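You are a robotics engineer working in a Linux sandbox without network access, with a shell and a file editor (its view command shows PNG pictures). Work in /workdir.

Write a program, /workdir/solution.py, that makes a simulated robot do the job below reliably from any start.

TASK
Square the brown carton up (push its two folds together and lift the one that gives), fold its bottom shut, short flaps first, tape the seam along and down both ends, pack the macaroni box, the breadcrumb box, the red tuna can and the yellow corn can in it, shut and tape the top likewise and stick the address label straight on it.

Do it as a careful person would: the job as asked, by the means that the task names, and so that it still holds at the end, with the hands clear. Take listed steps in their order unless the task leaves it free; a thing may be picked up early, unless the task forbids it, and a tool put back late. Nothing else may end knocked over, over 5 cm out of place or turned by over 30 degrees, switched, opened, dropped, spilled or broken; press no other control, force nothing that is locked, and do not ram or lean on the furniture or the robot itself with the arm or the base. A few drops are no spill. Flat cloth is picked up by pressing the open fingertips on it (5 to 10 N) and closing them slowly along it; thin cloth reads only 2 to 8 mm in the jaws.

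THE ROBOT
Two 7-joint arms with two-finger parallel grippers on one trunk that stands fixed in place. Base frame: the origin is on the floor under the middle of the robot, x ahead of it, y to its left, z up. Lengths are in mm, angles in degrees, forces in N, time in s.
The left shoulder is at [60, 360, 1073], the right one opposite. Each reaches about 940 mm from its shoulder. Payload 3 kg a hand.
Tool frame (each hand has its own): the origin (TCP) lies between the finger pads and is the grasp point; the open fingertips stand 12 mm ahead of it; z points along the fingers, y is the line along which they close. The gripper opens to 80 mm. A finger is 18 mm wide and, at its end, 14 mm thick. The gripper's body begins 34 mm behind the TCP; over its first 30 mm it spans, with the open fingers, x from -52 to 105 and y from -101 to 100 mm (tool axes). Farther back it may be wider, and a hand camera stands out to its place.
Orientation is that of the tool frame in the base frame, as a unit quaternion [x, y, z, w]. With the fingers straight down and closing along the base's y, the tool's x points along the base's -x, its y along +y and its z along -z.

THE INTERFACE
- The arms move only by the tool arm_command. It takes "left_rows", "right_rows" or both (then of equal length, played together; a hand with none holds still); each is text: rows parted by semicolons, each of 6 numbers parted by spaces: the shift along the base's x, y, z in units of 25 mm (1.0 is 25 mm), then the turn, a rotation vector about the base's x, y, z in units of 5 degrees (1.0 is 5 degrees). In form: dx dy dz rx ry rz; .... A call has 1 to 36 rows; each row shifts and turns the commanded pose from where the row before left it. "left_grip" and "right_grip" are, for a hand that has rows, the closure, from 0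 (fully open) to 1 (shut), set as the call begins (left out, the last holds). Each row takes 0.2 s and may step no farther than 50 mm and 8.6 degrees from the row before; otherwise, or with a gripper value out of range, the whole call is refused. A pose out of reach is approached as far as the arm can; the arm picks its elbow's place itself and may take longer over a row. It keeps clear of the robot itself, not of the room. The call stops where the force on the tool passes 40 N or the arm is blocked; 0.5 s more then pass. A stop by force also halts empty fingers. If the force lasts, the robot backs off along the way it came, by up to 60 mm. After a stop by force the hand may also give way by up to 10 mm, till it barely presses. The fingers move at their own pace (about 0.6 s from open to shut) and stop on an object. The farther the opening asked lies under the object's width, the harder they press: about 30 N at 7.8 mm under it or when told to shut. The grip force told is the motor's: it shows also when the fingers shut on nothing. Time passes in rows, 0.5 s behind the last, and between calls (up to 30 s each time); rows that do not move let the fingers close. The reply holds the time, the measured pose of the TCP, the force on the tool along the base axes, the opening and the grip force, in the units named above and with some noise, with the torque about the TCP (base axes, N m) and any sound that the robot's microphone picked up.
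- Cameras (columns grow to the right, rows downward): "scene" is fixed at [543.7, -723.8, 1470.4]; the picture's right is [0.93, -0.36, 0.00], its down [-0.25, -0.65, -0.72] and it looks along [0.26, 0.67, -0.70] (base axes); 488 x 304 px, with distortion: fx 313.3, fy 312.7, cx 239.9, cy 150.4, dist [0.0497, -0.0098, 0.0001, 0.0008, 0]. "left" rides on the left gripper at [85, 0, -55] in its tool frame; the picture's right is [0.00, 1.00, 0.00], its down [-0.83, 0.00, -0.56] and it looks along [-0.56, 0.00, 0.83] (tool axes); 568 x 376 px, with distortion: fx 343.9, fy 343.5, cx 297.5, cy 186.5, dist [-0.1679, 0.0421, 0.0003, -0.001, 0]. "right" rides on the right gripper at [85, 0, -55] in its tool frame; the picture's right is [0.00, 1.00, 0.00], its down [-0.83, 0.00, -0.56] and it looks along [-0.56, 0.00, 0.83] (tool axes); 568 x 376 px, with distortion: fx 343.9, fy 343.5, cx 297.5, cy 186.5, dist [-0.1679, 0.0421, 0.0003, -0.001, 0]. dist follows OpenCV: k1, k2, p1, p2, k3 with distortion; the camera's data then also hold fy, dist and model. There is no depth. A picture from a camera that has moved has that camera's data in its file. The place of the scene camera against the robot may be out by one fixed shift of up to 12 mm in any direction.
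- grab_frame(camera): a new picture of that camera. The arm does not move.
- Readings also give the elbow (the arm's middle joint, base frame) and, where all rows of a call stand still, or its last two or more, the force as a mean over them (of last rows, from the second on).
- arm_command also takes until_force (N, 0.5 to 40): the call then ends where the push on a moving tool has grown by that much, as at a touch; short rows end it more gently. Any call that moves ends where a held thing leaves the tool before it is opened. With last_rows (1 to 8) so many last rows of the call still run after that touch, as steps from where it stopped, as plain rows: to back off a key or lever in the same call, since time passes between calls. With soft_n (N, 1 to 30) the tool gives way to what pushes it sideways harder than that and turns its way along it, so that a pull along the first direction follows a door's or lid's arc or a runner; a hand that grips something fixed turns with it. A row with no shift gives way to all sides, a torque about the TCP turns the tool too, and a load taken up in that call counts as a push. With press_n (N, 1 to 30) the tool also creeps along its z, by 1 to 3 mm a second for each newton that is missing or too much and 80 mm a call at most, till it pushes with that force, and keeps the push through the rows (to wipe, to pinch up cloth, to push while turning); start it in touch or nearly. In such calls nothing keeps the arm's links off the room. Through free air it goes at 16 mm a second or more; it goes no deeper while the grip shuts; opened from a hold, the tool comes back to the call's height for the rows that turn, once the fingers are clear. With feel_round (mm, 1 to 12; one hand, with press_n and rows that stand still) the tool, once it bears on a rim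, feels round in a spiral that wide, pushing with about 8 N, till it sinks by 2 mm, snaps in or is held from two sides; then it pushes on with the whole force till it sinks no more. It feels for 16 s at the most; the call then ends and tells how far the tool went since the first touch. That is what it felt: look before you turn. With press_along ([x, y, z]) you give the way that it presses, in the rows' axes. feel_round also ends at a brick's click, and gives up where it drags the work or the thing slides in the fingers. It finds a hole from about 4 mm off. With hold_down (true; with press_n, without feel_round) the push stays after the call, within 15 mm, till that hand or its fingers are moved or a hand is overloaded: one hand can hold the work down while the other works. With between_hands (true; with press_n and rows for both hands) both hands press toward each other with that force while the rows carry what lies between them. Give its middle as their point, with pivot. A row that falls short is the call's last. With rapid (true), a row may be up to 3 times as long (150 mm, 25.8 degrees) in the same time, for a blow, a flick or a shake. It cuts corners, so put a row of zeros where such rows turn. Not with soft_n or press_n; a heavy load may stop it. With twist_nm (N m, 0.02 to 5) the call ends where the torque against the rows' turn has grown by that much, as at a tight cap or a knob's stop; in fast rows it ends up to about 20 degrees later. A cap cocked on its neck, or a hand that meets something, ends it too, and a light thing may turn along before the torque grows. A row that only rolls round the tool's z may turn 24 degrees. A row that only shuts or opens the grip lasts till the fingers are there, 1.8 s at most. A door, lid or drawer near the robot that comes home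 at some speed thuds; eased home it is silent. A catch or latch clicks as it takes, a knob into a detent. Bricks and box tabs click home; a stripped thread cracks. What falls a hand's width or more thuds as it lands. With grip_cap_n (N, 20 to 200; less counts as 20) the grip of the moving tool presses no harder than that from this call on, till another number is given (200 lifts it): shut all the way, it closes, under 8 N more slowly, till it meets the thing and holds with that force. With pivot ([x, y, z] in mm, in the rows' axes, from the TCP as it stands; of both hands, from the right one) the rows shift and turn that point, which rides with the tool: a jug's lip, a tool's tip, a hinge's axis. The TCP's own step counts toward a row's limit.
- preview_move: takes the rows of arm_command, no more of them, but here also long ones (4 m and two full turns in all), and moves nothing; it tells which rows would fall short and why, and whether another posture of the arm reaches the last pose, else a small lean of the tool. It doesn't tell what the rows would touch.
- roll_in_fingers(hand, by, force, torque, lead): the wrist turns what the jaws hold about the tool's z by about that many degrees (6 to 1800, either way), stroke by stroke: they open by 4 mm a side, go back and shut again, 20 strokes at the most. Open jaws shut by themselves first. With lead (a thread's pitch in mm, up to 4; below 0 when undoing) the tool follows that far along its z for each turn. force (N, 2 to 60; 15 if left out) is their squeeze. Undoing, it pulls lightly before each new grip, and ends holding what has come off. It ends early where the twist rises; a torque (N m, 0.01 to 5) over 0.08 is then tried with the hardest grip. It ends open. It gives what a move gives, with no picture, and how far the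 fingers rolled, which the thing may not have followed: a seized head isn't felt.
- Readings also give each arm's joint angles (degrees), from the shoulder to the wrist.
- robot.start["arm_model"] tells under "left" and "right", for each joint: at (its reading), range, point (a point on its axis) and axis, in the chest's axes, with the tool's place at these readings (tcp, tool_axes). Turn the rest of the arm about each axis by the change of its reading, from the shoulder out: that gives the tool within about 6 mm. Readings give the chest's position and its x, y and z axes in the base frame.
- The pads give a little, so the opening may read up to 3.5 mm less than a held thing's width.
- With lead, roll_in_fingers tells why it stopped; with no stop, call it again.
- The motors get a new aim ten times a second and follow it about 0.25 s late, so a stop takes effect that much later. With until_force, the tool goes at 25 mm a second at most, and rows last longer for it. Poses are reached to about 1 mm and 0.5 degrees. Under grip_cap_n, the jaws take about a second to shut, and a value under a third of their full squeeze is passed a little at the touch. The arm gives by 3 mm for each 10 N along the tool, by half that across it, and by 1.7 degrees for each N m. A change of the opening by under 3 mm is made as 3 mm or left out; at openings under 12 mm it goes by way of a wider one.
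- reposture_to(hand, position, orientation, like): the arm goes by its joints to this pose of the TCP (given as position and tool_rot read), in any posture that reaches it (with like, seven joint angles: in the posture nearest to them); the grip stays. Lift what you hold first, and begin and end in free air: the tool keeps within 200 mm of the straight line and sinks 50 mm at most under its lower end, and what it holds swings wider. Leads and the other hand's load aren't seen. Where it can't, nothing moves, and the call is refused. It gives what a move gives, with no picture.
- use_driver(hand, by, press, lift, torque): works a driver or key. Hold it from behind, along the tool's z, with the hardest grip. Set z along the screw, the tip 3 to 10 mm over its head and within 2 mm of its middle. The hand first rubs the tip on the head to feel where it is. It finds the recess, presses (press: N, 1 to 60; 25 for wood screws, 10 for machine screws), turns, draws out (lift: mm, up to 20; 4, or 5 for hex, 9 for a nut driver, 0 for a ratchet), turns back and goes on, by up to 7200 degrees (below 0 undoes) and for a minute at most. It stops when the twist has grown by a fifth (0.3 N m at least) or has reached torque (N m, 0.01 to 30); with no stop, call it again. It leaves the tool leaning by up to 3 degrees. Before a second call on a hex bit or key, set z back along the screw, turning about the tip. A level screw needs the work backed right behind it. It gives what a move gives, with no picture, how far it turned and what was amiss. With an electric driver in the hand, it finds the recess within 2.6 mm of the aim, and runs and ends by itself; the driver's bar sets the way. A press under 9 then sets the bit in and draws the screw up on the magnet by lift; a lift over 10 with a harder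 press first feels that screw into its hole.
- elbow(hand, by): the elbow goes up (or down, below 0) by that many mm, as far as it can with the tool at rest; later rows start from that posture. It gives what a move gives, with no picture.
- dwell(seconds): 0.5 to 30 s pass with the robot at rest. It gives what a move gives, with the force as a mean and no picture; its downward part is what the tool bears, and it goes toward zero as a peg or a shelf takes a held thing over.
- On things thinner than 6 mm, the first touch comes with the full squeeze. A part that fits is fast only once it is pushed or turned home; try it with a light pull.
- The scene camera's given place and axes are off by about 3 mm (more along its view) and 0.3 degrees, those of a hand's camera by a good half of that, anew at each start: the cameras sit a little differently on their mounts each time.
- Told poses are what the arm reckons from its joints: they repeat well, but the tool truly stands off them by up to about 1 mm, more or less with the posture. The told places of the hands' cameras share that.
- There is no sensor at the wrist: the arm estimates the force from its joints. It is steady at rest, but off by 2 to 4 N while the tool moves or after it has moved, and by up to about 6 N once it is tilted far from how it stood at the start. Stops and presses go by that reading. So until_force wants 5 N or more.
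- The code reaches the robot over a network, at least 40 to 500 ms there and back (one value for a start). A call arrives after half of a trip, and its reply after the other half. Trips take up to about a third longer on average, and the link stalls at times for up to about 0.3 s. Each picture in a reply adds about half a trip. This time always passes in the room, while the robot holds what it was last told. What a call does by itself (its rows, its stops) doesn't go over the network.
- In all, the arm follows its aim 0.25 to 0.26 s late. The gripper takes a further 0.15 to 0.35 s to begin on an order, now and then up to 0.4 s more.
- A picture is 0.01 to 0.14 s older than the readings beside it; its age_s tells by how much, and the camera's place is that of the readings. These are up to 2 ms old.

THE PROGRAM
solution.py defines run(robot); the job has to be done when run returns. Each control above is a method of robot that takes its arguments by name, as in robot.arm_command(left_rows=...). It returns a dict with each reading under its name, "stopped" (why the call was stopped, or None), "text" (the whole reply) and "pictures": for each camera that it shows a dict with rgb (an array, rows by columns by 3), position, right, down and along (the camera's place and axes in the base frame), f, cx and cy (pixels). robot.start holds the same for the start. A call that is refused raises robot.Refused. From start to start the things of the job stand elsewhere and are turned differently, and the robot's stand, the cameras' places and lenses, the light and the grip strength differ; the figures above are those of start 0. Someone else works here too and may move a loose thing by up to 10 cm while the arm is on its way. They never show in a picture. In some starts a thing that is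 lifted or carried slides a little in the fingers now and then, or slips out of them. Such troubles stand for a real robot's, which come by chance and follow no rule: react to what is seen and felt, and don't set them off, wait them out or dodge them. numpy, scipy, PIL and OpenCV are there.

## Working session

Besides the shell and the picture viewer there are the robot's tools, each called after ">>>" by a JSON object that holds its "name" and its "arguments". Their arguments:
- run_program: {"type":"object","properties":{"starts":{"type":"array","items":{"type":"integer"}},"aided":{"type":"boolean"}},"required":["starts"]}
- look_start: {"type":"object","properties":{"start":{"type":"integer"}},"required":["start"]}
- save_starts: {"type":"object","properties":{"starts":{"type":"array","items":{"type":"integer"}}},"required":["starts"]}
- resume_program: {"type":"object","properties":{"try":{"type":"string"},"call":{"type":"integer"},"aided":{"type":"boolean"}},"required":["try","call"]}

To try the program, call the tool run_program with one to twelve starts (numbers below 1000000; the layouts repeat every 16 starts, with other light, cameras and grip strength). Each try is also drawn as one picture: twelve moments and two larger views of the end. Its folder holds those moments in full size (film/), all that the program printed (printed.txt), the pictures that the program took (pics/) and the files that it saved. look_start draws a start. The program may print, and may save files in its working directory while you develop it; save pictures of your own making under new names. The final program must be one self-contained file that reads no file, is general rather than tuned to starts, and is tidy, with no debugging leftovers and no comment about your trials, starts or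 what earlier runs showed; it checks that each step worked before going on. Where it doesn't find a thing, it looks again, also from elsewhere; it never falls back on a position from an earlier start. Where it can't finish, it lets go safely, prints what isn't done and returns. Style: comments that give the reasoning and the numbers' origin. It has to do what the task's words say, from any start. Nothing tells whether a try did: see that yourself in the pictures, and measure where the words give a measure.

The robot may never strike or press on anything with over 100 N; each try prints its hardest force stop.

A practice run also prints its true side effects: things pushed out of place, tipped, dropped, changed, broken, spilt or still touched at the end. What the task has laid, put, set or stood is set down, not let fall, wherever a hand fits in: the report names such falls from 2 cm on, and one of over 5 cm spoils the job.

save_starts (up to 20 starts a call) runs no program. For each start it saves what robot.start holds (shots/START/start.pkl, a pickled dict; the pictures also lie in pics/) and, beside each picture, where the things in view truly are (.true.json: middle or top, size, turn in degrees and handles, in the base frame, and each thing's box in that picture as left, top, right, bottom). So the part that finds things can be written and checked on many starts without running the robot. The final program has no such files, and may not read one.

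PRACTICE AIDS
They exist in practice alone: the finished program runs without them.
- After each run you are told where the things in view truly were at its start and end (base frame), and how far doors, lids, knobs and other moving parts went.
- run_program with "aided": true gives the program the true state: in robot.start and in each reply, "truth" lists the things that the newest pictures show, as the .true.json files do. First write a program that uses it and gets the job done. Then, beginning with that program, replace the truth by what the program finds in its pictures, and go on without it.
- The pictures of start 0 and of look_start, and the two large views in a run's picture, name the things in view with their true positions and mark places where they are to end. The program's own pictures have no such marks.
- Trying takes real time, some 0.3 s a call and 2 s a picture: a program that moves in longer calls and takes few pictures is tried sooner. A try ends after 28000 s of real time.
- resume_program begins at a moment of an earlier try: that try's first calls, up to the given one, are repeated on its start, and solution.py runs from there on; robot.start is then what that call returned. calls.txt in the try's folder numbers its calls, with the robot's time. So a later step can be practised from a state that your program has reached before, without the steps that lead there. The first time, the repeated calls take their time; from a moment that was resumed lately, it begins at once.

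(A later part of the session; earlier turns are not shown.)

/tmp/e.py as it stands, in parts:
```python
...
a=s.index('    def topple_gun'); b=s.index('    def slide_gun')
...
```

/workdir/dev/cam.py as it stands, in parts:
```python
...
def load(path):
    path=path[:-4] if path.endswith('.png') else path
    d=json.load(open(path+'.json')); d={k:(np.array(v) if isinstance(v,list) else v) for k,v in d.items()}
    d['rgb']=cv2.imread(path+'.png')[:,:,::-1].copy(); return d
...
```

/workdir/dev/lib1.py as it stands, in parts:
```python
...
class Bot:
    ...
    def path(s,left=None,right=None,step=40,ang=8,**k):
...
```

```bash
cd /workdir; cat src/c_sight.py src/d_find.py
```

```text
class View:
    """One picture: its camera, and which of its pixels have which colour."""

    def __init__(self, picture, tint, hands):
        """tint is the table's tones in this camera; hands are the (pose, gap) of those that may hide things."""
        self.position = np.array(picture['position'])
        self.axes = np.array([picture[axis] for axis in ('right', 'down', 'along')])
        self.matrix = np.array([[picture['f'], 0, picture['cx']], [0, picture['fy'], picture['cy']], [0, 0, 1]])
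        self.dist = np.array(picture['dist'], float)
        self.rgb = picture['rgb'].astype(np.float32)
        self.open = np.ones(self.rgb.shape[:2], np.uint8)
        for (p, rot), gap in hands:
            for (x0, x1), (y0, y1), (d0, d1) in hand_parts(gap):
                part = box((x0 - 2, x1 + 2), (y0 - 3, y1 + 3), (6 - d1, 13 - d0)) @ rot.T + p
                if self.ideal(part)[1].min() > 20:
                    cv2.fillConvexPoly(self.open, cv2.convexHull(self.project(part).astype(np.int32)), 0)

        # Against white, the table has red and blue of -0.14 and -0.09; card has 0.24 and -0.30, the floor
        # 0.09 and -0.10, tape 0.4 and -0.6. The limits lie between such neighbours.
        red, blue, light = self.tones(picture)
        dazzling = (self.rgb.max(2) > 245) & (np.hypot(red, blue) < 0.12)       # clipped, so without any tint
        red, blue = red - tint[0] - 0.14, blue - tint[1] - 0.09
        self.warmth = red - blue
        table = (red < -0.07) & (blue < 0.02) & (blue > -0.3)
        brown = (red > 0.12) & (blue < -0.2)
        self.masks = {'table': table, 'not table': ~table, 'brown': brown,
                      'metal': ~table & ~(brown & (red < 0.33) & (blue > -0.42)),
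                      'blue': blue > 0.12, 'orange': (red > 0.33) & (blue < -0.75),
                      'red': (red > 0.4) & (blue > -0.3), 'yellow': (red > 0) & (red < 0.3) & (blue < -0.6),
                      'grey': (abs(self.warmth) < 0.25) & (light > tint[2] - 1),
                      'white': dazzling | (abs(red) < 0.07) & (abs(blue) < 0.12) & (light > tint[2] - 0.5)}
        for colour in ('blue', 'orange', 'white'):      # closed over the print on them
            self.masks[colour] = cv2.morphologyEx(np.uint8(self.masks[colour]), cv2.MORPH_CLOSE, np.ones((5, 5)))

    @staticmethod
    def tones(picture):
        """Logarithms of red over green and of blue over green, which shade leaves alone, and of green."""
        r, g, b = np.log(cv2.GaussianBlur(picture['rgb'].astype(np.float32), (0, 0), 0.8) + 4).transpose(2, 0, 1)
        return r - g, b - g, g

    @staticmethod
    def tint(picture):
        """The table's tones: it is the least red of all that isn't blue."""
        red, blue, light = View.tones(picture)
        table = (blue < 0.12) & (blue - red < 0.25) & (light > np.median(light) - 0.7)
        table &= red < np.percentile(red[table], 8) + 0.05
        return [np.median(tone[table]) for tone in (red, blue, light)]

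    def ideal(self, points):
        """Places in a picture without distortion, in focal lengths, and depths."""
        local = (points - self.position) @ self.axes.T
        return local[..., :2] / np.maximum(local[..., 2:], 1), local[..., 2]

    def project(self, points):
        x, y = np.moveaxis(self.ideal(points)[0], -1, 0)
        k1, k2, p1, p2, k3 = self.dist
        r2 = np.minimum(x * x + y * y, 1.5)         # the lens's formula only holds up to the picture's corners
        gain = 1 + r2 * (k1 + r2 * (k2 + r2 * k3)) + 2 * (p1 * y + p2 * x) * (r2 < 1.5)
        bent = np.stack([x * gain + p2 * r2, y * gain + p1 * r2], -1)
        return np.clip(bent * self.matrix.diagonal()[:2] + self.matrix[:2, 2], -9999, 9999)

    def rays(self, pixels):
        ideal = cv2.undistortPoints(np.array([pixels], float), self.matrix, self.dist).reshape(-1, 2)
        return np.column_stack([ideal, np.ones(len(ideal))]) @ self.axes

    def on_level(self, pixel, z):
        ray = self.rays([pixel])[0]
        return self.position + ray * (z - self.position[2]) / min(ray[2], -0.01)

    @staticmethod
    def sample(image, pixels):
        """The image's values at a table of pixels; 0 outside it."""
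        return cv2.remap(np.float32(image), np.float32(pixels), None, cv2.INTER_LINEAR)

    def finger(self, pose, side, gap):
        """Where an open finger's dark pad seems to meet its light back, and where its tip seems to end: y
        and z on the face that it turns to the camera, as if the fingers stood 80 mm apart."""
        def patch(ys, zs):
            points = np.stack(np.broadcast_arrays(9, side * (ys[:, None] + gap / 2 - 40), zs), -1)
            return np.log(self.sample(self.rgb, self.project(points @ pose[1].T + pose[0])) + 10)

        ys, zs = np.arange(43, 57, 0.1), np.arange(3, 16, 0.1)
        light = patch(ys, np.arange(-1, 4, 0.3)).mean((1, 2))
        y = ys[3 + np.argmax(light[6:] - light[:-6])]
        colours = patch(y + np.arange(-6, 4, 0.3), zs)
        return y, zs[3 + np.argmax(np.median(np.linalg.norm(colours[:, 6:] - colours[:, :-6], axis=2), 0))]

    def spots(self, colour, z):
        """Where patches of a colour lie, if they are at this height; the largest first."""
        mask = cv2.morphologyEx(np.uint8(self.masks[colour]) & self.open, cv2.MORPH_OPEN, np.ones((2, 2)))
        _, _, stats, middles = cv2.connectedComponentsWithStats(mask)
        return [self.on_level(middles[i], z) for i in 1 + np.argsort(-stats[1:, 4]) if stats[i, 4] > 15]

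    def silhouette(self, parts):
        """Points about 5 px apart on the outline of convex parts, as weights of the parts' corners, and
        the outline's outward normals there."""
        corners = np.vstack(parts)
        ideal, pick = np.float32(self.ideal(corners)[0] * self.matrix[0, 0]), np.eye(len(corners))
        weights, steps, first = [], [], 0
        covered = np.zeros(self.open.shape, np.uint8)
        for part in parts:
            hull = first + cv2.convexHull(ideal[first:first + len(part)], returnPoints=False)[:, 0]
            ring = []
            for a, b in zip(hull, np.roll(hull, -1)):
                count = 1 + int(min(np.linalg.norm(ideal[b] - ideal[a]) / 5, 150))
                edge = [pick[a] + (pick[b] - pick[a]) * (i + 0.5) / count for i in range(count)]
                ring += [pick[a], *edge]
                weights += edge
                steps += [(pick[b] - pick[a]) / 100] * count
            cv2.fillPoly(covered, [np.int32(self.project(ring @ corners).round())], 1)
            first += len(part)
        weights = np.array(weights)
        pixels = self.project(weights @ corners)
        normals = (self.project((weights + steps) @ corners) - pixels)[:, ::-1] * (1, -1)
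        normals /= np.linalg.norm(normals, axis=1, keepdims=True) + 1e-9
        keep = (self.sample(covered, [pixels + 3 * normals])[0] < 0.5) & (self.sample(self.open, [pixels])[0] > 0.9)
        return weights[keep], pixels[keep], normals[keep]

    def edges(self, colours, pixels, normals, reach):
        """For each point, how far along its normal the nearest end of one of these colours lies, whether
        there is one within reach, and whether the colour is there just inside the point."""
        offsets = np.arange(-reach - 3, reach + 4)
        lines = pixels[:, None] + offsets[:, None] * normals[:, None]
        profiles = np.array([self.sample(self.masks[colour], lines) for colour in colours])
        windows = np.lib.stride_tricks.sliding_window_view
        steps = (windows(profiles, 7, -1) @ vec(1, 1, 1, 0, -1, -1, -1) / 3).max(0)
        steps *= windows(self.sample(self.open, lines), 7, -1).min(-1)
        best = (steps - 0.25 * abs(offsets[3:-3]) / reach).argmax(1)
        # A mask ends early or late in a blurred edge; the true one lies half way between the colours.
        across = offsets[3 + best][:, None] + np.arange(-3, 3.1, 0.5)
        shades = self.sample(self.rgb, pixels[:, None] + across[..., None] * normals[:, None])
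        contrast = shades[:, :1] - shades[:, -1:]
        inner = ((shades - shades[:, -1:]) * contrast).sum(-1) / ((contrast ** 2).sum(-1) + 1)
        edge = across[:, 0] + 0.5 * inner.clip(0, 1).sum(1) - 0.25
        within = pixels[:, None] - np.arange(2, 6)[:, None] * normals[:, None]
        filled = np.max([self.sample(self.masks[colour], within) for colour in colours], (0, 2)) > 0.5
        return edge, steps[np.arange(len(best)), best] > 0.6, filled


def box(x, y, z):
    return np.array([(a, b, c) for a in x for b in y for c in z], float)


def disc(middle, radius, z):
    return np.array([middle + c * Z + radius * heading(a) for a in range(0, 360, 15) for c in z])


class Fit:
    """A shape, moved about on its level until its outline lies on the edges of its colours.

    shape(*extras) gives convex parts in its own axes; extras are (expected value, spread).
    """

    def __init__(self, views, shape, colours, guess, extras=(), reaches=(24, 12, 6, 4)):
        self.views, self.shape, self.colours, self.z = views, shape, colours, guess.origin[2]
        expected, spreads = np.array([(guess.origin[0], 30), (guess.origin[1], 30), (guess.yaw, 20), *extras]).T
        self.values = expected
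        for reach in reaches:
            matches = self.match(reach)
            for _ in range(3):
                # Gauss-Newton steps, in which far-off matches count for little.
                misses = self.misses(self.values, matches)
                slopes = np.array([self.misses(self.values + step, matches) - misses
                                   for step in 0.1 * np.eye(len(expected))]) / 0.1
                weighted = slopes / (1 + (4 * misses / reach) ** 2)
                self.values = self.values - np.linalg.solve(weighted @ slopes.T + np.diag(spreads ** -2),
                                                            weighted @ misses + (self.values - expected) / spreads ** 2)
        self.match(2)
        self.frame, self.extras = self.place(self.values), self.values[3:]

    def place(self, values):
        return Frame((values[0], values[1], self.z), values[2])

    def parts(self, values):
        frame = self.place(values)
        return [part @ frame.rot.T + frame.origin for part in self.shape(*values[3:])]

    def match(self, reach):
        """Pair the outline with edges. Of the outline in view, the share edged has an edge near it, and
        the share filled has the colour inside it."""
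        matches, counts = [], np.zeros(3)
        for view in self.views:
            weights, pixels, normals = view.silhouette(self.parts(self.values))
            if len(pixels):
                edge, found, filled = view.edges(self.colours, pixels, normals, reach)
                matches.append((view, weights[found], normals[found], (pixels + edge[:, None] * normals)[found]))
                counts += len(found), found.sum(), filled.sum()
        self.points = counts[0]
        self.edged, self.filled = counts[1:] / max(counts[0], 30)
        return matches

    def misses(self, values, matches):
        corners = np.vstack(self.parts(values))
        return np.concatenate([[]] + [((view.project(weights @ corners) - goals) * normals).sum(1)
                                      for view, weights, normals, goals in matches])


class Eyes:
    """The hands' cameras. Each sits up to 4 mm off its told place, which its own fingers show."""

    def __init__(self):
        self.tints, self.fingers = {}, {L: [], R: []}

    def view(self, picture, camera, hands):
        hands = {h: (hands.pose(h), hands.gap(h)) for h in (L, R)}
        if camera not in self.tints:
            self.tints[camera] = View.tint(picture)
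        view = View(picture, self.tints[camera], hands.values())
        if camera in hands:
            pose, gap = hands[camera]
            if gap > 78:
                self.fingers[camera].append([view.finger(pose, side, gap) for side in (1, -1)])
            (left, _), (right, _) = np.median(self.fingers[camera], 0)
            seen = vec(9, (left - right) / 2, np.median(np.array(self.fingers[camera])[..., 1]))
            # With the camera in its told place, the pads end at y = 49.4 and z = 9.9.
            view.position += pose[1] @ (vec(9, 0, 9.9) - CAMERA - 2 * 49.4 / (left + right) * (seen - CAMERA))
        return view
class NotSeen(Trouble):
    """The pictures don't show a thing, or not in the state that was expected."""


def best_fit(what, views, shape, colours, guesses, extras=(), least=0.55, holds=lambda frame: True):
    """The best Fit from these first guesses for whose place holds is true; one that leaves no doubt ends the search."""
    best = None
    for guess in guesses:
        fit = Fit(views, shape, colours, guess, extras)
        if fit.filled > 0.75 and fit.edged > (best.edged if best else least) and holds(fit.frame):
            best = fit
            if fit.edged > (1 + least) / 2:
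                break
    if best is None:
        raise NotSeen('did not see ' + what)
    return best


def patches(views, colour, z, level, yaws, behind=0):
    """Guesses from the patches of a colour that would lie over the table at the height z. Where the
    colour is on a thing's side, its middle lies some way behind the patch."""
    for view in views:
        for spot in [spot for spot in view.spots(colour, z) if 450 < spot[0] < 1020 and abs(spot[1]) < 800][:6]:
            x, y, _ = spot + behind * heading(azimuth(spot - view.position))
            yield from (Frame((x, y, level), yaw) for yaw in yaws)


def around(guess):
    """The guess, then places up to 100 mm from it."""
    return [guess] + [guess.moved(*by * heading(a), yaw) for by, yaw in ((40, 0), (40, 20), (40, -20), (85, 0))
                      for a in range(0, 360, 60)]


def see_table(views):
    """The x of the table's near edge and the y of its left edge."""
    xs, ys = np.arange(400, 950), np.arange(600, -500, -1)
    plan = np.stack(np.broadcast_arrays(xs[:, None], ys, TABLE), -1)

    def green(view):
        seen = view.sample(view.masks['table'] * view.open, view.project(plan)) > 0.5
        return cv2.morphologyEx(np.uint8(seen), cv2.MORPH_OPEN, np.ones((9, 9))) > 0

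    # The camera that is farthest ahead sees least of the table's front, which has the same colour.
    near, left = (green(max(views, key=lambda view: view.position[axis])) for axis in (0, 1))
    if min(near.mean(), left.mean()) < 0.03:
        raise NotSeen('did not see the table')
    # Things hide parts of the edges, so the outer quarter of the readings counts.
    return np.percentile(xs[near.argmax(0)[near.any(0)]], 25), np.percentile(ys[left.argmax(1)[left.any(1)]], 75)


def see_flat(views, guess=None):
    """The middle of the flat carton, y toward its left fold. Each layer has one long and one short wall."""
    wall, reach, fold = WALL / 2, WALL / 2 + FLAP, (LENGTH + WIDTH) / 2
    parts = [box((-reach, reach), (-32, fold - 3), (0, CARD)), box((-reach, reach), (3 - fold, 32), (8.5, 12)),
             box((CARD - reach, reach - CARD), (3 - fold, fold - 3), (3, 8)), box((-wall, wall), (-fold, fold), (3, 8))]
    guesses = chain([guess] if guess else [], patches(views, 'brown', TABLE + 10, TABLE, (0, -20, 20)),
                    around(guess) if guess else [])
    return best_fit('the flat carton', views, lambda: parts, ['brown'], guesses).frame


def see_goods(views, name, guess=None):
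    length, width, height = SIZES[name]
    if name in CANS:
        part, colours, yaws, behind = disc(vec(0, 0, 0), width / 2, (0, height)), ['metal'], [0], 0.4 * width
    else:
        part = box((-length / 2, length / 2), (-width / 2, width / 2), (0, height))
        colours, yaws, behind = [COLOURS[name], 'not table'], [0, 90, 45, 135], 0     # glare can wash its colour out
    # It may be hidden in some of the pictures; then the others have to do, one by one.
    for some in [views] + [[view] for view in views if len(views) > 1]:
        guesses = patches(some, COLOURS[name], TABLE + height / 2, TABLE, yaws, behind)
        if guess:
            guesses = chain([guess], (spot for spot in guesses if np.linalg.norm(spot.origin - guess.origin) < 160))
        with suppress(NotSeen):
            return Block(best_fit(name, some, lambda: [part], colours, guesses).frame, SIZES[name], name in CANS)
    raise NotSeen('did not see the ' + name)


def see_gun(views, guess=None):
    """The tape gun by its red handle and hub: the handle's middle, x toward the roll. The handle alone
    would fit either way round, so the hub has to show too."""
    def shape(hub):
        return [box(*HANDLE), disc(ROLL, hub, (27.5, 28.5))]

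    def shows_hub(gun):
        ring = disc(gun.point(*ROLL), 25, [28])
        return any(view.sample(view.masks['red'], [view.project(ring)]).mean() > 0.4 for view in views)

    guesses = chain([guess] if guess else [], patches(views, 'red', GUN_AXIS + 10, GUN_AXIS, range(0, 360, 30)))
    return best_fit('the tape gun', views, shape, ['red'], guesses, [(36.5, 1)], 0.7, shows_hub).frame


def see_fallen_gun(views, near_edge):
    """The tape gun however it lies: its handle's middle, with the gun's pitch and its roll about the handle.
    The red handle is found first; then the whole outline tells which way round the rest lies. The heavy roll
    can't hang over the table's edge."""
    plate = np.array([(x, y, z) for x, y in ((48, -15), (48, 32), (150, 32), (240, -27), (240, -42)) for z in (-29, -27)])
    parts = [box(*HANDLE), disc(ROLL, 55, (-24, 24)), disc(ROLLER, 12, (-25, 25)), plate]

    def posed(parts):
        return lambda rise, pitch, roll: [part @ (turn(Y, pitch) @ turn(X, roll)).T + rise * Z for part in parts]

    if len(views) < 2:
        raise NotSeen('one picture does not show how high the tape gun lies')
    guesses = patches(views, 'red', GUN_AXIS + 20, GUN_AXIS, range(0, 180, 30))
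    handle = best_fit('the tape gun', views, posed([box((-58, 58), (-13, 13), (-13, 13))]), ['red'], guesses,
                      [(10, 20), (0, 10), (0, 20)]).frame
    ways = [way for way in (handle, handle.moved(0, 0, 0, 180)) if way.point(ROLL[0], 0, 0)[0] > near_edge]
    fit = max((Fit(views, posed(parts), ['red', 'not table'], way, [(10, 20), (0, 10), (roll, 10)])
               for way in ways for roll in (0, 90, 180, -90)), key=lambda fit: fit.edged * fit.filled, default=None)
    if not fit or fit.edged * fit.filled < 0.4:
        raise NotSeen('did not see how the tape gun lies')
    gun = fit.frame.moved(0, 0, fit.extras[0])
    gun.pitch, gun.roll = fit.extras[1], wrapped(fit.extras[2])
    gun.axes = gun.rot @ turn(Y, gun.pitch) @ turn(X, gun.roll)
    return gun


def see_label(views, guess=None):
    """The middle of the label's near end, x along it."""
    length, width = LABEL
    level = guess.origin[2] if guess else FEEDER_TOP
    guesses = chain([guess] if guess else [],
                    (middle.moved(-length / 2, 0, 0) for middle in patches(views, 'white', level, level, (0, -25, 25))))
    return best_fit('the label', views, lambda: [box((-1, length), (-width / 2, width / 2), (0, 0.1))], ['white'],
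                    guesses, least=0.7).frame


def see_tube(views, guess):
    """The squared carton on its side: the middle of its top, and its shear in degrees short of square."""
    def shape(shear):
        x, y = WALL / 2 + FLAP, LENGTH / 2
        parts = [box((-x, x), (2 - y, y - 2), (-WIDTH - 2 * CARD, 0)),
                 box((CARD - x, x - CARD), (-y - CARD, y + CARD), (2 - WIDTH - CARD, -2 - CARD))]
        return [part - np.outer(part[:, 2] + WIDTH / 2 + CARD, Y) * sind(shear) for part in parts]

    fit = best_fit('the squared carton', views, shape, ['brown'], around(guess), [(0, 10)])
    fit.frame.shear = fit.extras[0]
    return fit.frame


def see_carton(views, guess, long_flaps, short_flaps):
    """The standing carton, with its upper flaps at about these angles (the short ones may differ: far, near).
    Gives the middle of its rim, x along the seam, and the right long flap's angle."""
    def flap(angle, half_width, hinge, outward, down):
        section = [on_flap(angle, radius, off) for radius in (0, FLAP) for off in (-CARD / 2, CARD / 2)]
        return np.array([(hinge + CARD / 2 + out) * outward + side * half_width * np.cross(Z, outward) +
                         (up - CARD / 2 - down) * Z for out, up in section for side in (-1, 1)])

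    def shape(left, right, far, near, shear):
        x, y = LENGTH / 2 + CARD - 1, WIDTH / 2 + CARD - 1      # the creases take the corners off
        parts = [box((-x, x), (-y, y), (TABLE - guess.origin[2], -CARD)),
                 flap(left, LENGTH / 2 - 3, WIDTH / 2, Y, 0), flap(right, LENGTH / 2 - 3, WIDTH / 2, -Y, 0),
                 flap(far, WIDTH / 2 - 3, LENGTH / 2, X, CARD), flap(near, WIDTH / 2 - 3, LENGTH / 2, -X, CARD)]
        return [part + np.outer(part[:, 1], X) * sind(shear) for part in parts]

    extras = [(long_flaps, 10)] * 2 + [(angle, 10) for angle in np.broadcast_to(short_flaps, 2)] + [(0, 2)]
    fit = best_fit('the carton as it should stand', views, shape, ['brown'], around(guess), extras)
    # The outline doesn't show how far a flap is pushed in, only how far it stands out.
    if abs(np.minimum(fit.extras[:2], 90) - long_flaps).max() > 22:
        raise NotSeen('the long flaps stand at %.0f and %.0f degrees' % tuple(fit.extras[:2]))
    fit.frame.right_flap = fit.extras[1]
    return fit.frame


def shows_short_flaps_down(view, carton):
    """Whether both short flaps lie at 55 degrees or more. From above, each is then a lit face whose edge stands
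    out against the dark inside: by a factor of 2.4 or more, where shadows alone give up to 1.5."""
    def light(end, angle, radius):
        out, up = on_flap(angle, radius)
        points = np.array([carton.point(end * (LENGTH / 2 + out), y, up - CARD) for y in range(-50, 51, 10)])
        return np.log(view.sample(view.rgb.mean(2), [view.project(points)])[0] + 10)

    steps = [max(np.median(light(end, angle, FLAP - 5) - light(end, angle, FLAP + 6)) for angle in range(55, 91, 5))
             for end in (1, -1)]
    return min(steps) > np.log(1.7)


def shows_tape(views, carton):
    """Whether tape lies all along the seam and down both ends. It is warmer in tone than the card on
    either side of it by 0.3 or more, except where it glares, so the best view of each place counts."""
    end = LENGTH / 2 + CARD
    places = [(x, 0, Z) for x in range(-100, 101, 25)] + [(s * end, z, s * X) for s in (-1, 1) for z in (-12, -25, -35)]

    def contrast(view, x, z, normal):
        points = np.array([[carton.point(x, side * y, z) for y in (4, 8, 12, 36, 42, 48) for side in (-1, 1)]])
        pixels = view.project(points)
        if unit(view.position - points[0, 0]) @ carton.rot @ normal < 0.2 or view.sample(view.open, pixels).min() < 0.9:
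            return 0
        warmth = view.sample(view.warmth, pixels)[0]
        return np.median(warmth[:6]) - np.median(warmth[6:])

    return all(max(contrast(view, *place) for view in views) > 0.15 for place in places)


def area_inside(view, carton, colour, height):
    """How many square mm of a colour show inside the open carton, this far over its floor."""
    xs, ys = np.arange(-LENGTH / 2, LENGTH / 2), np.arange(-WIDTH / 2, WIDTH / 2)
    plan = np.stack(np.broadcast_arrays(xs[:, None], ys, height - WALL), -1) @ carton.rot.T + carton.origin
    seen = view.sample(view.masks[colour] * view.open, view.project(plan)) > 0.5
    return cv2.morphologyEx(np.uint8(seen), cv2.MORPH_OPEN, np.ones((7, 7))).sum()      # without specks and print
```

```bash
cd /workdir; cat dev/ends.py; cat dev/dry.py; cat /tmp/t1.py; cat dev/dry2.py; cat dev/d; ls runs | grep '^101'
```

```text
#!/usr/bin/env python3
"""ends.py RUN: montage of the packed inside, the taped bottom and the finished top of each try (unaided ok)"""
import sys,glob,json,cv2,numpy as np,os
run=int(sys.argv[1]); tiles=[]
def meta(f): return json.load(open(f[:-4]+'.json'))
for d in sorted(glob.glob('/workdir/runs/%03d_start*'%run)):
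    pics=sorted(glob.glob(d+'/pics/*_left.png')+glob.glob(d+'/pics/*_right.png'))
    left=[f for f in pics if 'left' in os.path.basename(f)]
    inside=[f for f in left if meta(f)['along'][2]<-0.97 and 1050<meta(f)['position'][2]<1120]
    last=[f for f in pics if 'right' in os.path.basename(f)][-1]
    near=[f for f in pics if 'right' in os.path.basename(f) and abs(meta(f)['along'][2]+0.574)<0.08 and meta(f)['along'][0]>0.7]
    row=[]
    for f,crop in ((inside[-1] if inside else None,(130,40,470,340)),(near[0] if near else None,(130,40,470,340)),(near[-1] if near else None,(130,40,470,340)),(last,(130,40,470,340))):
        im=cv2.imread(f)[crop[1]:crop[3],crop[0]:crop[2]] if f else np.zeros((300,340,3),np.uint8)
        im=cv2.resize(im,None,fx=.6,fy=.6,interpolation=cv2.INTER_AREA); row.append(im)
    cv2.putText(row[0],d.split('start')[-1],(3,16),0,0.6,(0,255,255),2)
    tiles.append(np.hstack(row))
if len(tiles)%2: tiles.append(tiles[0]*0)
cv2.imwrite('/tmp/ends.png',np.vstack([np.hstack(tiles[i:i+2]) for i in range(0,len(tiles),2)]))
"""kinematic dry run of the job over layouts: reach and clearance"""
import inspect,sys,glob,json,pickle,os
os.chdir('/workdir')
src=''.join(open(f).read()+'\n' for f in sorted(glob.glob('src/[a-y]_*.py'))).replace("raise Slipped('the carton was no longer between the hands')",'pass')
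exec(src)
OFF=src[:src.index('# How the goods are held')].count('\n')
np.set_printoptions(precision=0,suppress=True,linewidth=200)
from scipy.spatial import cKDTree
TN={MACARONI:'macaroni box',BREADCRUMBS:'breadcrumb box',TUNA:'red tuna can',CORN:'yellow corn can'}
EDGE=[255,91,250,335,36,150,235,70,320,200,135,235,55,175,195,135]
def layout(s):
    if os.path.exists('dev/layouts.json'): return json.load(open('dev/layouts.json'))[str(s)]
    T={}
    for f in glob.glob(f'shots/{s}/pics/*.true.json'):
        d=json.load(open(f)); d=d if isinstance(d,list) else d.get('things',d)
        for t in d: T[t['name']]=t
    T.setdefault('brown carton',{'centre':[723,{4:-322,9:-215,14:-218}.get(s,0),752],'yaw':-90})
    y=T['brown carton']['centre'][1]
    T.setdefault('address label',{'centre':[848,y+270,825],'yaw':-90})
    T.setdefault('red tape gun',{'handles':[[658,y-405,779]],'yaw':10})
    return T
class Fake:
    Refused=type('Refused',(Exception,),{})
    def __init__(s,start):
        s.start=start; s.arms={h:Arm(start,h) for h in (L,R)}; s.q={h:s.arms[h].at.copy() for h in (L,R)}
        s.p={h:(np.array(start[h+'_position']),Rotation.from_quat(start[h+'_tool_rot']).as_matrix()) for h in (L,R)}
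        s.g={L:80,R:80}; s.t=0; s.notes={}; s.job=None; s.held=None; s.calls=0; s.pics=0
    def note(s,k,v,extra=''):
        f=sys._getframe(); names=[]
        while f:
            if 'self' in f.f_locals and isinstance(f.f_locals['self'],Job) and not f.f_code.co_name.startswith('<'): names.append('%s:%d'%(f.f_code.co_name,f.f_lineno-OFF))
            f=f.f_back
        k=(names[-1].split(':')[0]+'/'+names[0] if names else '',k)
        if k not in s.notes or v<s.notes[k][0]: s.notes[k]=(v,extra)
    def reply(s,stop=None):
        r={'stopped':stop,'text':'heard: snap rip','t':s.t,'pictures':{L:None,R:None}}; s.calls+=1
        for h in (L,R):
            r[h+'_position']=s.p[h][0]+(4*Y if any(f.function=='lift_fold' for f in inspect.stack(0)[:6]) and not any(f.function=='travel' for f in inspect.stack(0)[:6]) else 0); r[h+'_tool_rot']=Rotation.from_matrix(s.p[h][1]).as_quat(); r[h+'_finger_gap']=s.g[h]; r[h+'_joint angles']=s.q[h]; r[h+'_contact_force']=[0,0,0]
        return r
    def grab_frame(s,camera): s.pics+=1; return s.reply()
    def reposture_to(s,hand,position,orientation,like): s.q[hand]=np.array(like); s.t+=3; return s.reply()
    def dwell(s,seconds): s.t+=seconds; return s.reply()
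    def arm_command(s,**k):
        rows={h:[np.array(r.split(),float) for r in k[h+'_rows'].split(';')] for h in (L,R) if h+'_rows' in k}
        s.t+=0.9
        for h in rows:
            if h+'_grip' in k:
                s.g[h]=80*(1-k[h+'_grip'])
                if s.held and s.hh==h:
                    t=W[s.held]; p0,r0=s.at; dr=s.p[h][1]@r0.T; o=s.p[h][0]+dr@(t.origin-p0)
                    W[s.held]=t.at(Frame(o,azimuth(dr@t.rot[:,0]))); s.held=None
                if s.g[h]==0:
                    s.g[h]=3
                    for n,t in W.items():
                        if np.linalg.norm(t.point(0,0,t.size[2])-s.p[h][0])<32 and s.p[h][0][2]-12<t.origin[2]+t.size[2]: s.g[h]=t.size[1]; s.held=n; s.hh=h; s.at=s.p[h]
                    if s.job.gun and np.linalg.norm(s.job.gun.point(GUN_GRIP,0,0)-s.p[h][0])<20: s.g[h]=22
        for i in range(len(next(iter(rows.values())))):
            s.t+=max(0.2,max(np.linalg.norm(rows[h][i][:3]) for h in rows)) if 'until_force' in k else 0.2
            for h in rows:
                r=rows[h][i]; assert np.linalg.norm(r[:3])<=2 and np.linalg.norm(r[3:])*5<=8.6
                s.p[h]=(s.p[h][0]+r[:3]*25,Rotation.from_rotvec(np.radians(r[3:]*5)).as_matrix()@s.p[h][1])
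                q=s.q[h].copy(); q[2]+=0.15*(10-q[2]); q[0]+=0.1*(-SIDE[h]*azimuth(s.p[h][0]-SHOULDER[h])-q[0])
                s.q[h],e=s.arms[h].solve(*s.p[h],q)
                if e>1: s.note('IK '+h,-e,'%s q%s'%(s.p[h][0],s.q[h]))
                P=hand_points(s.p[h],s.g[h])+(8*Z if k.get('until_force')==8 else 0)
                for n,t in s.job.things.items():
                    if n in('carton','flat') or n.startswith('flaps') or (n in SIZES and s.g[h]==t.size[1] and n==s.held): continue
                    if np.linalg.norm(t.point(0,0,t.size[2])-s.p[h][0])<(60 if n in SIZES else 110) and (n in SIZES or (n,h) in (('gun',R),('feeder',L)) and s.step in('tape the bottom','tape the top','stick the label on')): continue
                    if n in('gun','tape roll') and s.g[h]==22: continue
                    d=t.distance(P)
                    if d<4: s.note('%s near %s'%(h,n),d,'%s'%s.p[h][0])
            if np.linalg.norm(s.p[L][0]-s.p[R][0])<300:
                d=cKDTree(hand_points(s.p[L],s.g[L])).query(hand_points(s.p[R],s.g[R]))[0].min()
                if d<20 and s.step not in ('shut the bottom','shut the top','stick the label on') or d<3: s.note('hands',d,'%s %s'%(s.p[L][0],s.p[R][0]))
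        if k.get('until_force')==6: s.p[R]=(s.p[R][0]+Z*12,s.p[R][1]); return s.reply('touch')
        if k.get('until_force')==8: s.p[L]=(s.p[L][0]+Z*8,s.p[L][1]); return s.reply('touch')
        return s.reply()

def one(s,move=None,verbose=True):
    """move: (name, phase 0 room/1 pack, azimuth, length)"""
    global W,see_table,see_flat,see_goods,see_gun,see_label,see_carton,see_tube,shows_tape,shows_short_flaps_down,area_inside
    T=layout(s)
    W={n:Block(Frame(vec(*T[TN[n]]['centre'])-Z*SIZES[n][2]/2,T[TN[n]]['yaw']),SIZES[n],n in CANS) for n in SIZES}
    def see_table(v): return 548.,EDGE[s]
    def see_flat(v,g=None):
        t=T['brown carton']; return g or Frame((t['centre'][0],t['centre'][1],TABLE),t['yaw']+90).moved(0,-75,0)
    def see_goods(v,n,g=None): return W[n]
    def see_gun(v,g=None): t=T['red tape gun']; return g or Frame(t['handles'][0],t['yaw'])
    def see_label(v,g=None): t=T['address label']; return g or Frame(t['centre'],t['yaw']+90).moved(-57,0,0)
    def see_carton(v,g,*f): g.shear=0; g.right_flap=-47; return g
    see_tube=see_carton

    def shows_tape(*a): return True
    def shows_short_flaps_down(*a): return True
    def area_inside(*a): return 9999
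    Job.look=lambda j,h: j.hands.call('grab_frame',camera=h)
    f=Fake(pickle.load(open(f'shots/{s}/start.pkl','rb'))); job=f.job=Job(f); acts=[]; todo=[move] if move else []
    def wrap(n):
        o=getattr(job,n)
        def w(*a,**k):
            nm=a[1]
            r=o(*a,**k)
            acts.append('%s %s >%s'%({'shift_goods':'shif','slide_goods':'pull'}[n],nm[:4],job.things[nm].origin[:2])); return r
        setattr(job,n,w)
    wrap('shift_goods'); wrap('slide_goods')
    odr=job.drag_carton
    def dr(g,*a):
        if np.linalg.norm(g.origin-job.carton.origin)>20: acts.append('drag %s'%(g.origin-job.carton.origin)[:2])
        odr(g,*a)
    job.drag_carton=dr
    ost=job.still_there
    def st(h,n):
        fr=sys._getframe(1)
        if fr.f_code.co_name=='slide_goods':
            if f.g[h]==80 and np.linalg.norm(job.things[n].origin-fr.f_locals['thing'].origin)>1: W[n]=job.things[n]
        if todo and todo[0][0]==n and todo[0][1]==bool(job.carton):
            _,_,a,l=todo.pop(); t=W[n].at(Frame(W[n].origin+l*heading(a),W[n].yaw)); o=t.outline()
            others=[th for k,th in job.things.items() if k!=n and not k.startswith('flaps') and not(k=='flat' and job.carton)]
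            if min(th.distance(o) for th in others)<5 or o[:,0].min()<548 or o[:,1].max()>EDGE[s] or o[:,0].max()>1000: raise KeyError
            acts.append('MOVED %s>%s'%(W[n].origin[:2],t.origin[:2])); W[n]=t
        return ost(h,n)
    job.still_there=st
    osl=job.slide_flat
    def sl(goal):
        a=job.flat; p=Frame((goal.origin[0],a.origin[1],TABLE)); d={}
        for u,v in ((a,p),(p,goal)):
            for t in np.linspace(0,1,8):
                B=job.things['flat'].at(Frame(u.origin+t*(v.origin-u.origin),u.yaw+t*(v.yaw-u.yaw)))
                for n,th in job.things.items():
                    if n!='flat': d[n]=min(d.get(n,99),B.distance(th.outline()))
        acts.append('slide %s y%.0f %s'%((goal.origin-a.origin)[:2],a.yaw,{n[:4]:int(x) for n,x in d.items() if x<6} or '')); osl(goal)
    job.slide_flat=sl
    ok=True; t0=time.process_time()
    for i,(name,step) in enumerate(job.steps()):
        f.step=name
        if move and i in (1,2,3,4,5,6,7,8):
            job.carton=job.work.moved(0,0,UPRIGHT_RIM-TABLE); job.things.pop('flat',0); continue
        if move and i>12: break
        try: step()
        except Trouble as e: acts.append('FAILED %s: %s'%(name,e)); ok=False; break
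        except KeyError:
            if move: return None
            raise
    if todo: return None
    if verbose or not ok: print('layout',s,move or '','t%.0f'%f.t,f.calls,f.pics,'cpu%.0f'%(time.process_time()-t0),'work',job.work.origin[:2],'; '.join(acts),flush=True)
    if verbose:
        for k,(v,x) in f.notes.items(): print('    ',*k,'%.0f'%v,x)
    return ok
import time; WIDE=4
if __name__=='__main__':
    for s in map(int,sys.argv[1:] or range(16)): one(s)
import sys; sys.argv=['x']; sys.path.insert(0,'/workdir/dev')
import dry,time
t=time.time(); print(dry.one(8,(dry.BREADCRUMBS,0,-98,65),True),time.time()-t)
"""dry2.py name phase layouts...: dry runs with a displaced thing"""
import sys; a=sys.argv[1:]; sys.argv=['x']; sys.path.insert(0,'/workdir/dev')
import dry
name={'t':dry.TUNA,'c':dry.CORN,'m':dry.MACARONI,'b':dry.BREADCRUMBS}[a[0]]
for s in map(int,a[2:]):
    r=[dry.one(s,(name,int(a[1]),az,90),False) for az in range(0,360,30)]
    print('layout',s,''.join({None:'.',True:'o',False:'X'}[x] for x in r),flush=True)
#!/bin/bash
# parallel dry run, terse
cd /workdir
for i in ${@:-0 1 2 3 4 5 6 7 8 9 10 11 12 13 14 15}; do echo $i; done | xargs -P 2 -I{} sh -c 'python3 dev/dry.py {} > /tmp/dry_{}.txt 2>&1'
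for i in ${@:-0 1 2 3 4 5 6 7 8 9 10 11 12 13 14 15}; do grep -v "near tape roll 3\|near [a-z ]* [1-9] " /tmp/dry_$i.txt | sed 's/ cpu[0-9]*//; s/\.\]/]/g; s/\. / /g; s/  */ /g' | cut -c1-${W:-170}; done
101_start500
101_start501
101_start502
101_start503
101_start504
101_start505
101_start506
101_start507
101_start508
101_start509
101_start510
101_start511
```

```bash
cd /workdir; mkdir -p /tmp/aside; mv runs/101_start504 /tmp/aside/; python3 dev/ends.py 101; mv /tmp/aside/101_start504 runs/
```

```text
(no output)
```

View /tmp/ends.png

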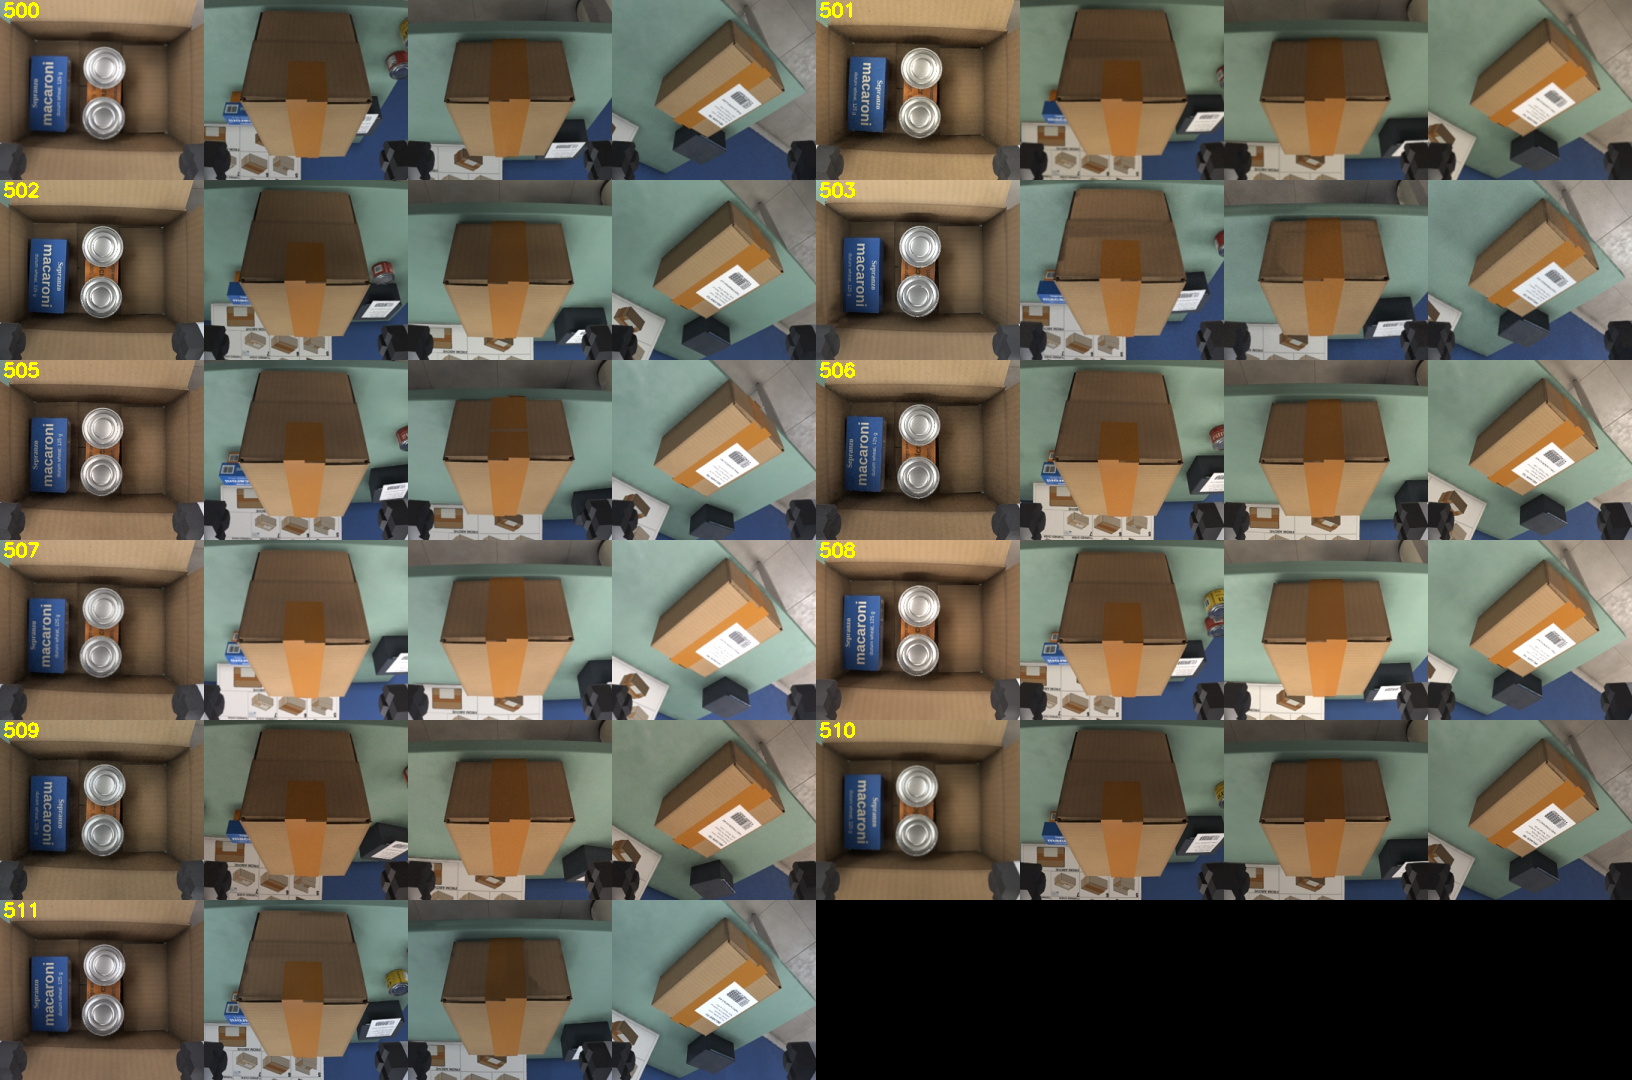

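```bash
cd /workdir; python3 - <<'E'
import glob,json,cv2,numpy as np,os
d='runs/101_start505'
pics=sorted(glob.glob(d+'/pics/*_left.png')+glob.glob(d+'/pics/*_right.png'))
def meta(f): return json.load(open(f[:-4]+'.json'))
near=[f for f in pics if 'right' in os.path.basename(f) and abs(meta(f)['along'][2]+0.574)<0.08 and meta(f)['along'][0]>0.7]
fs=[near[-1]]+pics[-2:]+[pics[pics.index(near[-1])-1]]
print(fs)
ims=[cv2.resize(cv2.imread(f),None,fx=1.4,fy=1.4) for f in fs]
cv2.imwrite('/tmp/a.png',np.vstack([np.hstack(ims[:2]),np.hstack(ims[2:])]))
E
```

```text
['runs/101_start505/pics/390_right.png', 'runs/101_start505/pics/418_left.png', 'runs/101_start505/pics/419_right.png', 'runs/101_start505/pics/388_right.png']
```

View /tmp/a.png

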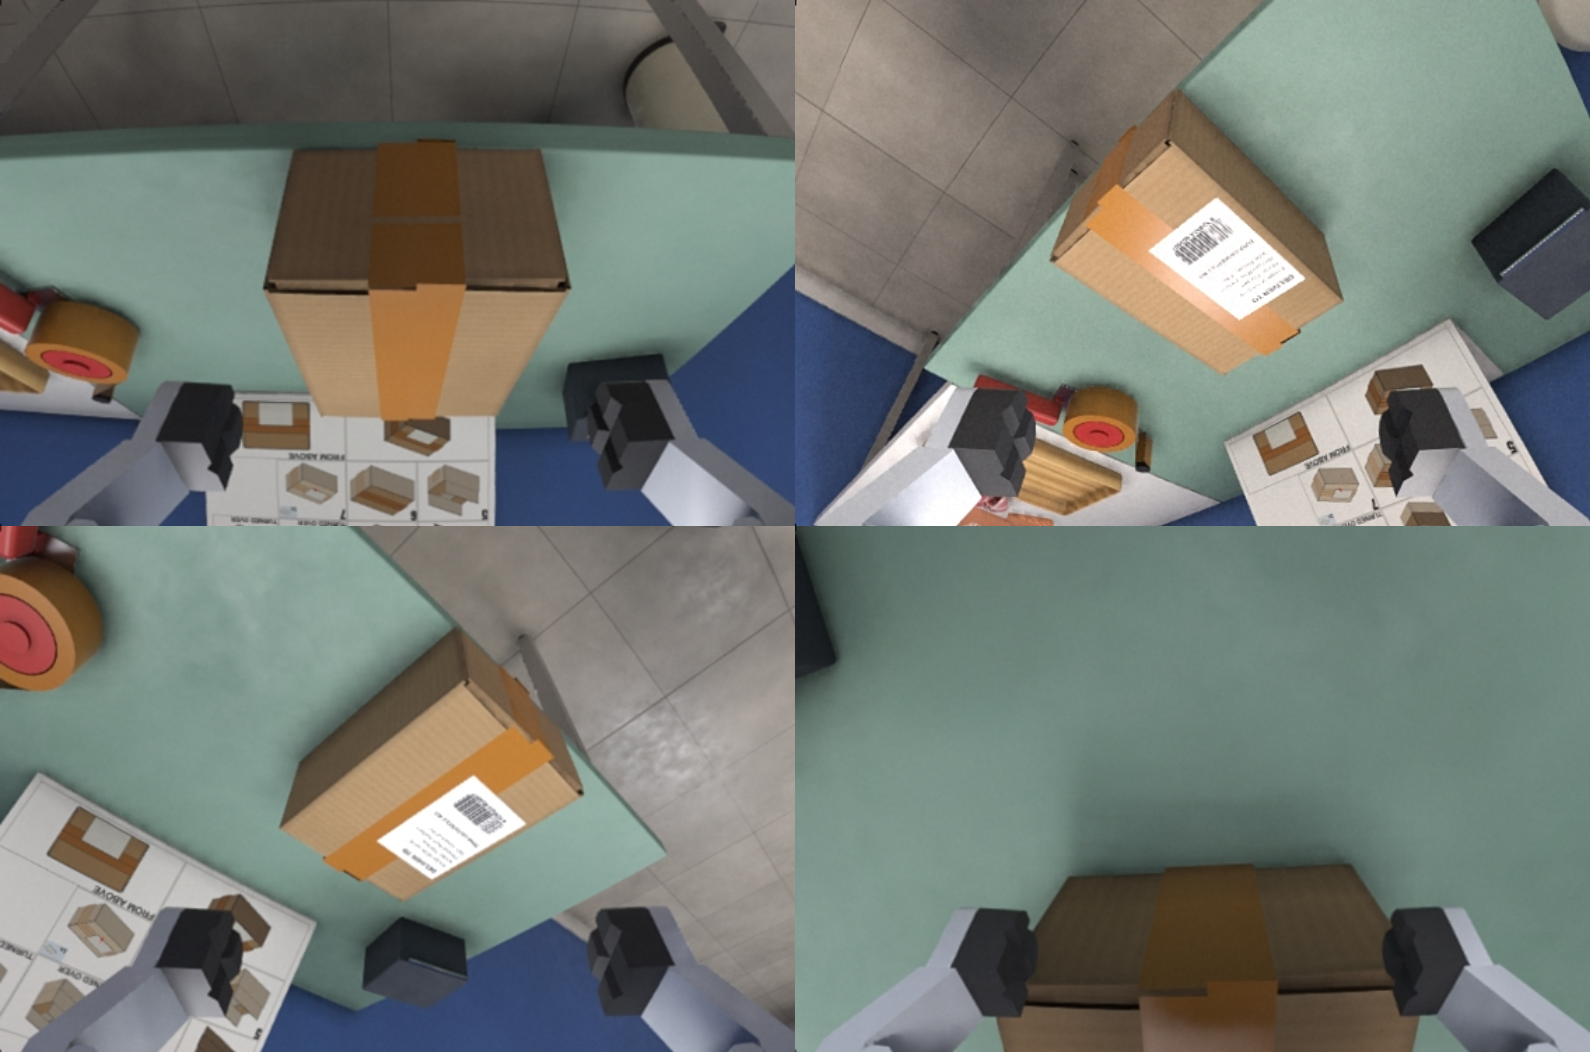

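```bash
cd /workdir; python3 /tmp/t1.py | cut -c1-400; sed -n 1,82p src/b_model.py
```

```text
layout 8 ('breadcrumb box', 0, -98, 65) t133 83 24 cpu4 work [668. -44.] shif tuna >[646. 178.]; shif corn >[586. 238.]; slide [-31.  49.] y-4 {'tape': 0}; MOVED [ 882. -184.]>[ 873. -248.]; pull brea >[ 856. -258.]; pull brea >[ 866. -241.]; pull brea >[ 856. -258.]; pull brea >[ 866. -241.]; pull brea >[ 856. -258.]; FAILED make room for the carton: found no way to move the breadcrumb box
     make_room/pick:213 left near feeder 4 [648. 136. 782.]
     make_room/pick:215 left near feeder 4 [648. 136. 790.]
     make_room/slide_goods:303 right near tape roll -6 [ 874. -239.  788.]
     make_room/slide_goods:304 right near tape roll -6 [ 873. -241.  788.]
False 3.5734074115753174
# Sizes in mm, measured on the things themselves.
TABLE = 750.0                   # the table top's height
LENGTH, WIDTH, FLAP = 220, 150, 75      # the carton's inside, and the length of its flaps
CARD = 3.4                      # the card's thickness
WALL = 101                      # from hinge to hinge; the short flaps' hinges lie a card's thickness lower
UPENDED_RIM = TABLE + 177       # the long flaps' hinges while the carton stands on its open top flaps
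UPRIGHT_RIM = TABLE + 104.5     # and while it stands on its taped bottom
LABEL = (114, 76)
FEEDER_TOP = TABLE + 75
GUN_AXIS = TABLE + 29           # the middle of the tape gun's handle as it lies
HANDLE = (-58.6, 67.2), (-10.3, 10.3), (-18, 18)        # its extent from there, x toward the roll
ROLL = vec(126, 26.4, 0)        # the middle of the roll of tape, 55 in radius
ROLLER = vec(236, -34, 0)       # and of the roller that presses the tape on, 12 in radius

MACARONI, BREADCRUMBS, TUNA, CORN = 'macaroni box', 'breadcrumb box', 'tuna can', 'corn can'
BOXES, CANS = (BREADCRUMBS, MACARONI), (TUNA, CORN)
SIZES = {MACARONI: (110, 54, 40), BREADCRUMBS: (90, 50, 34), TUNA: (55, 55, 38), CORN: (55, 55, 42)}
COLOURS = {MACARONI: 'blue', BREADCRUMBS: 'orange', TUNA: 'red', CORN: 'yellow'}


def on_flap(angle, radius, off=CARD):
    """The point on a flap's outer face, as (outward, up) from its hinge; angle is 0 upright, 90 shut."""
    return off * cosd(angle) - radius * sind(angle), off * sind(angle) + radius * cosd(angle)


class Block(Frame):
    """An upright box or cylinder, with its axes at the middle of its foot."""

    def __init__(self, frame, size, cylinder=False):
        super().__init__(frame.origin, frame.yaw)
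        self.size, self.cylinder = size, cylinder

    def at(self, frame):
        return Block(frame, self.size, self.cylinder)

    def turned_from(self, other):
        return 0 if self.cylinder else wrapped(self.yaw - other.yaw, 180)

    def outline(self):
        """Points round its foot and its top."""
        length, width, height = self.size
        if self.cylinder:
            ring = [heading(a) * width / 2 for a in range(0, 360, 10)]
        else:
            ring = [vec(*p, 0) * (length, width, 0) for t in np.linspace(-0.5, 0.5, 6)
                    for p in ((t, -0.5), (t, 0.5), (-0.5, t), (0.5, t))]
        return np.vstack([ring, ring + height * Z]) @ self.rot.T + self.origin

    def distance(self, points):
        """Roughly how far the nearest of these points lies outside it."""
        x, y, z = ((points - self.origin) @ self.rot).T
        length, width, height = self.size
        aside = np.hypot(x, y) - width / 2 if self.cylinder else np.maximum(abs(x) - length / 2, abs(y) - width / 2)
        return np.maximum(aside, abs(z - height / 2) - height / 2).min()

    def grasp(self, camera, lean, roll, depth, along=0):
        """The pose with the fingertips this far below its top, and this far from its middle toward the
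        camera's side. What bears is the pads' last 10 mm, whose middle is 7 mm ahead of the TCP."""
        rot = leaning(camera, lean, roll)
        return self.origin + (self.size[2] - depth + 5) * Z + along * heading(camera) - 7 * rot[:, 2], rot


def open_carton(rim):
    """The upright carton as Blocks, with its long flaps spread by 50 degrees."""
    flaps = {'flaps at %d' % up: Block(rim.moved(0, 0, up - 8), (LENGTH, WIDTH + 2.4 * up, 20)) for up in (15, 30, 45)}
    return {'carton': Block(rim.moved(0, 0, -WALL - CARD), (LENGTH + 10, WIDTH + 8, WALL + FLAP)), **flaps}


def hand_parts(gap):
    """The hand as boxes: ranges of the tool's x and y, and of the distance behind the fingertips."""
    fingers = [((-9, 9), sorted((s * gap / 2, s * (gap / 2 + thick))), d)
               for s in (-1, 1) for thick, d in ((14, (0, 18)), (24, (25, 46)))]
    body, camera, bracket, wrist = (((-24, 24), (-101, 101), (46, 105)), ((64, 106), (-21, 21), (46, 88)),
                                    ((-52, 31), (-18, 18), (62, 102)), ((-44, 44), (-44, 44), (115, 200)))
    return fingers + [body, camera, bracket, wrist]


def hand_points(pose, gap):
    """Points through the whole hand, less than 25 mm apart."""
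    grids = [np.meshgrid(*(np.linspace(a, b, 2 + int((b - a) / 25)) for a, b in part)) for part in hand_parts(gap)]
    x, y, d = np.hstack([np.reshape(grid, (3, -1)) for grid in grids])
    return np.column_stack([x, y, 12 - d]) @ pose[1].T + pose[0]
```

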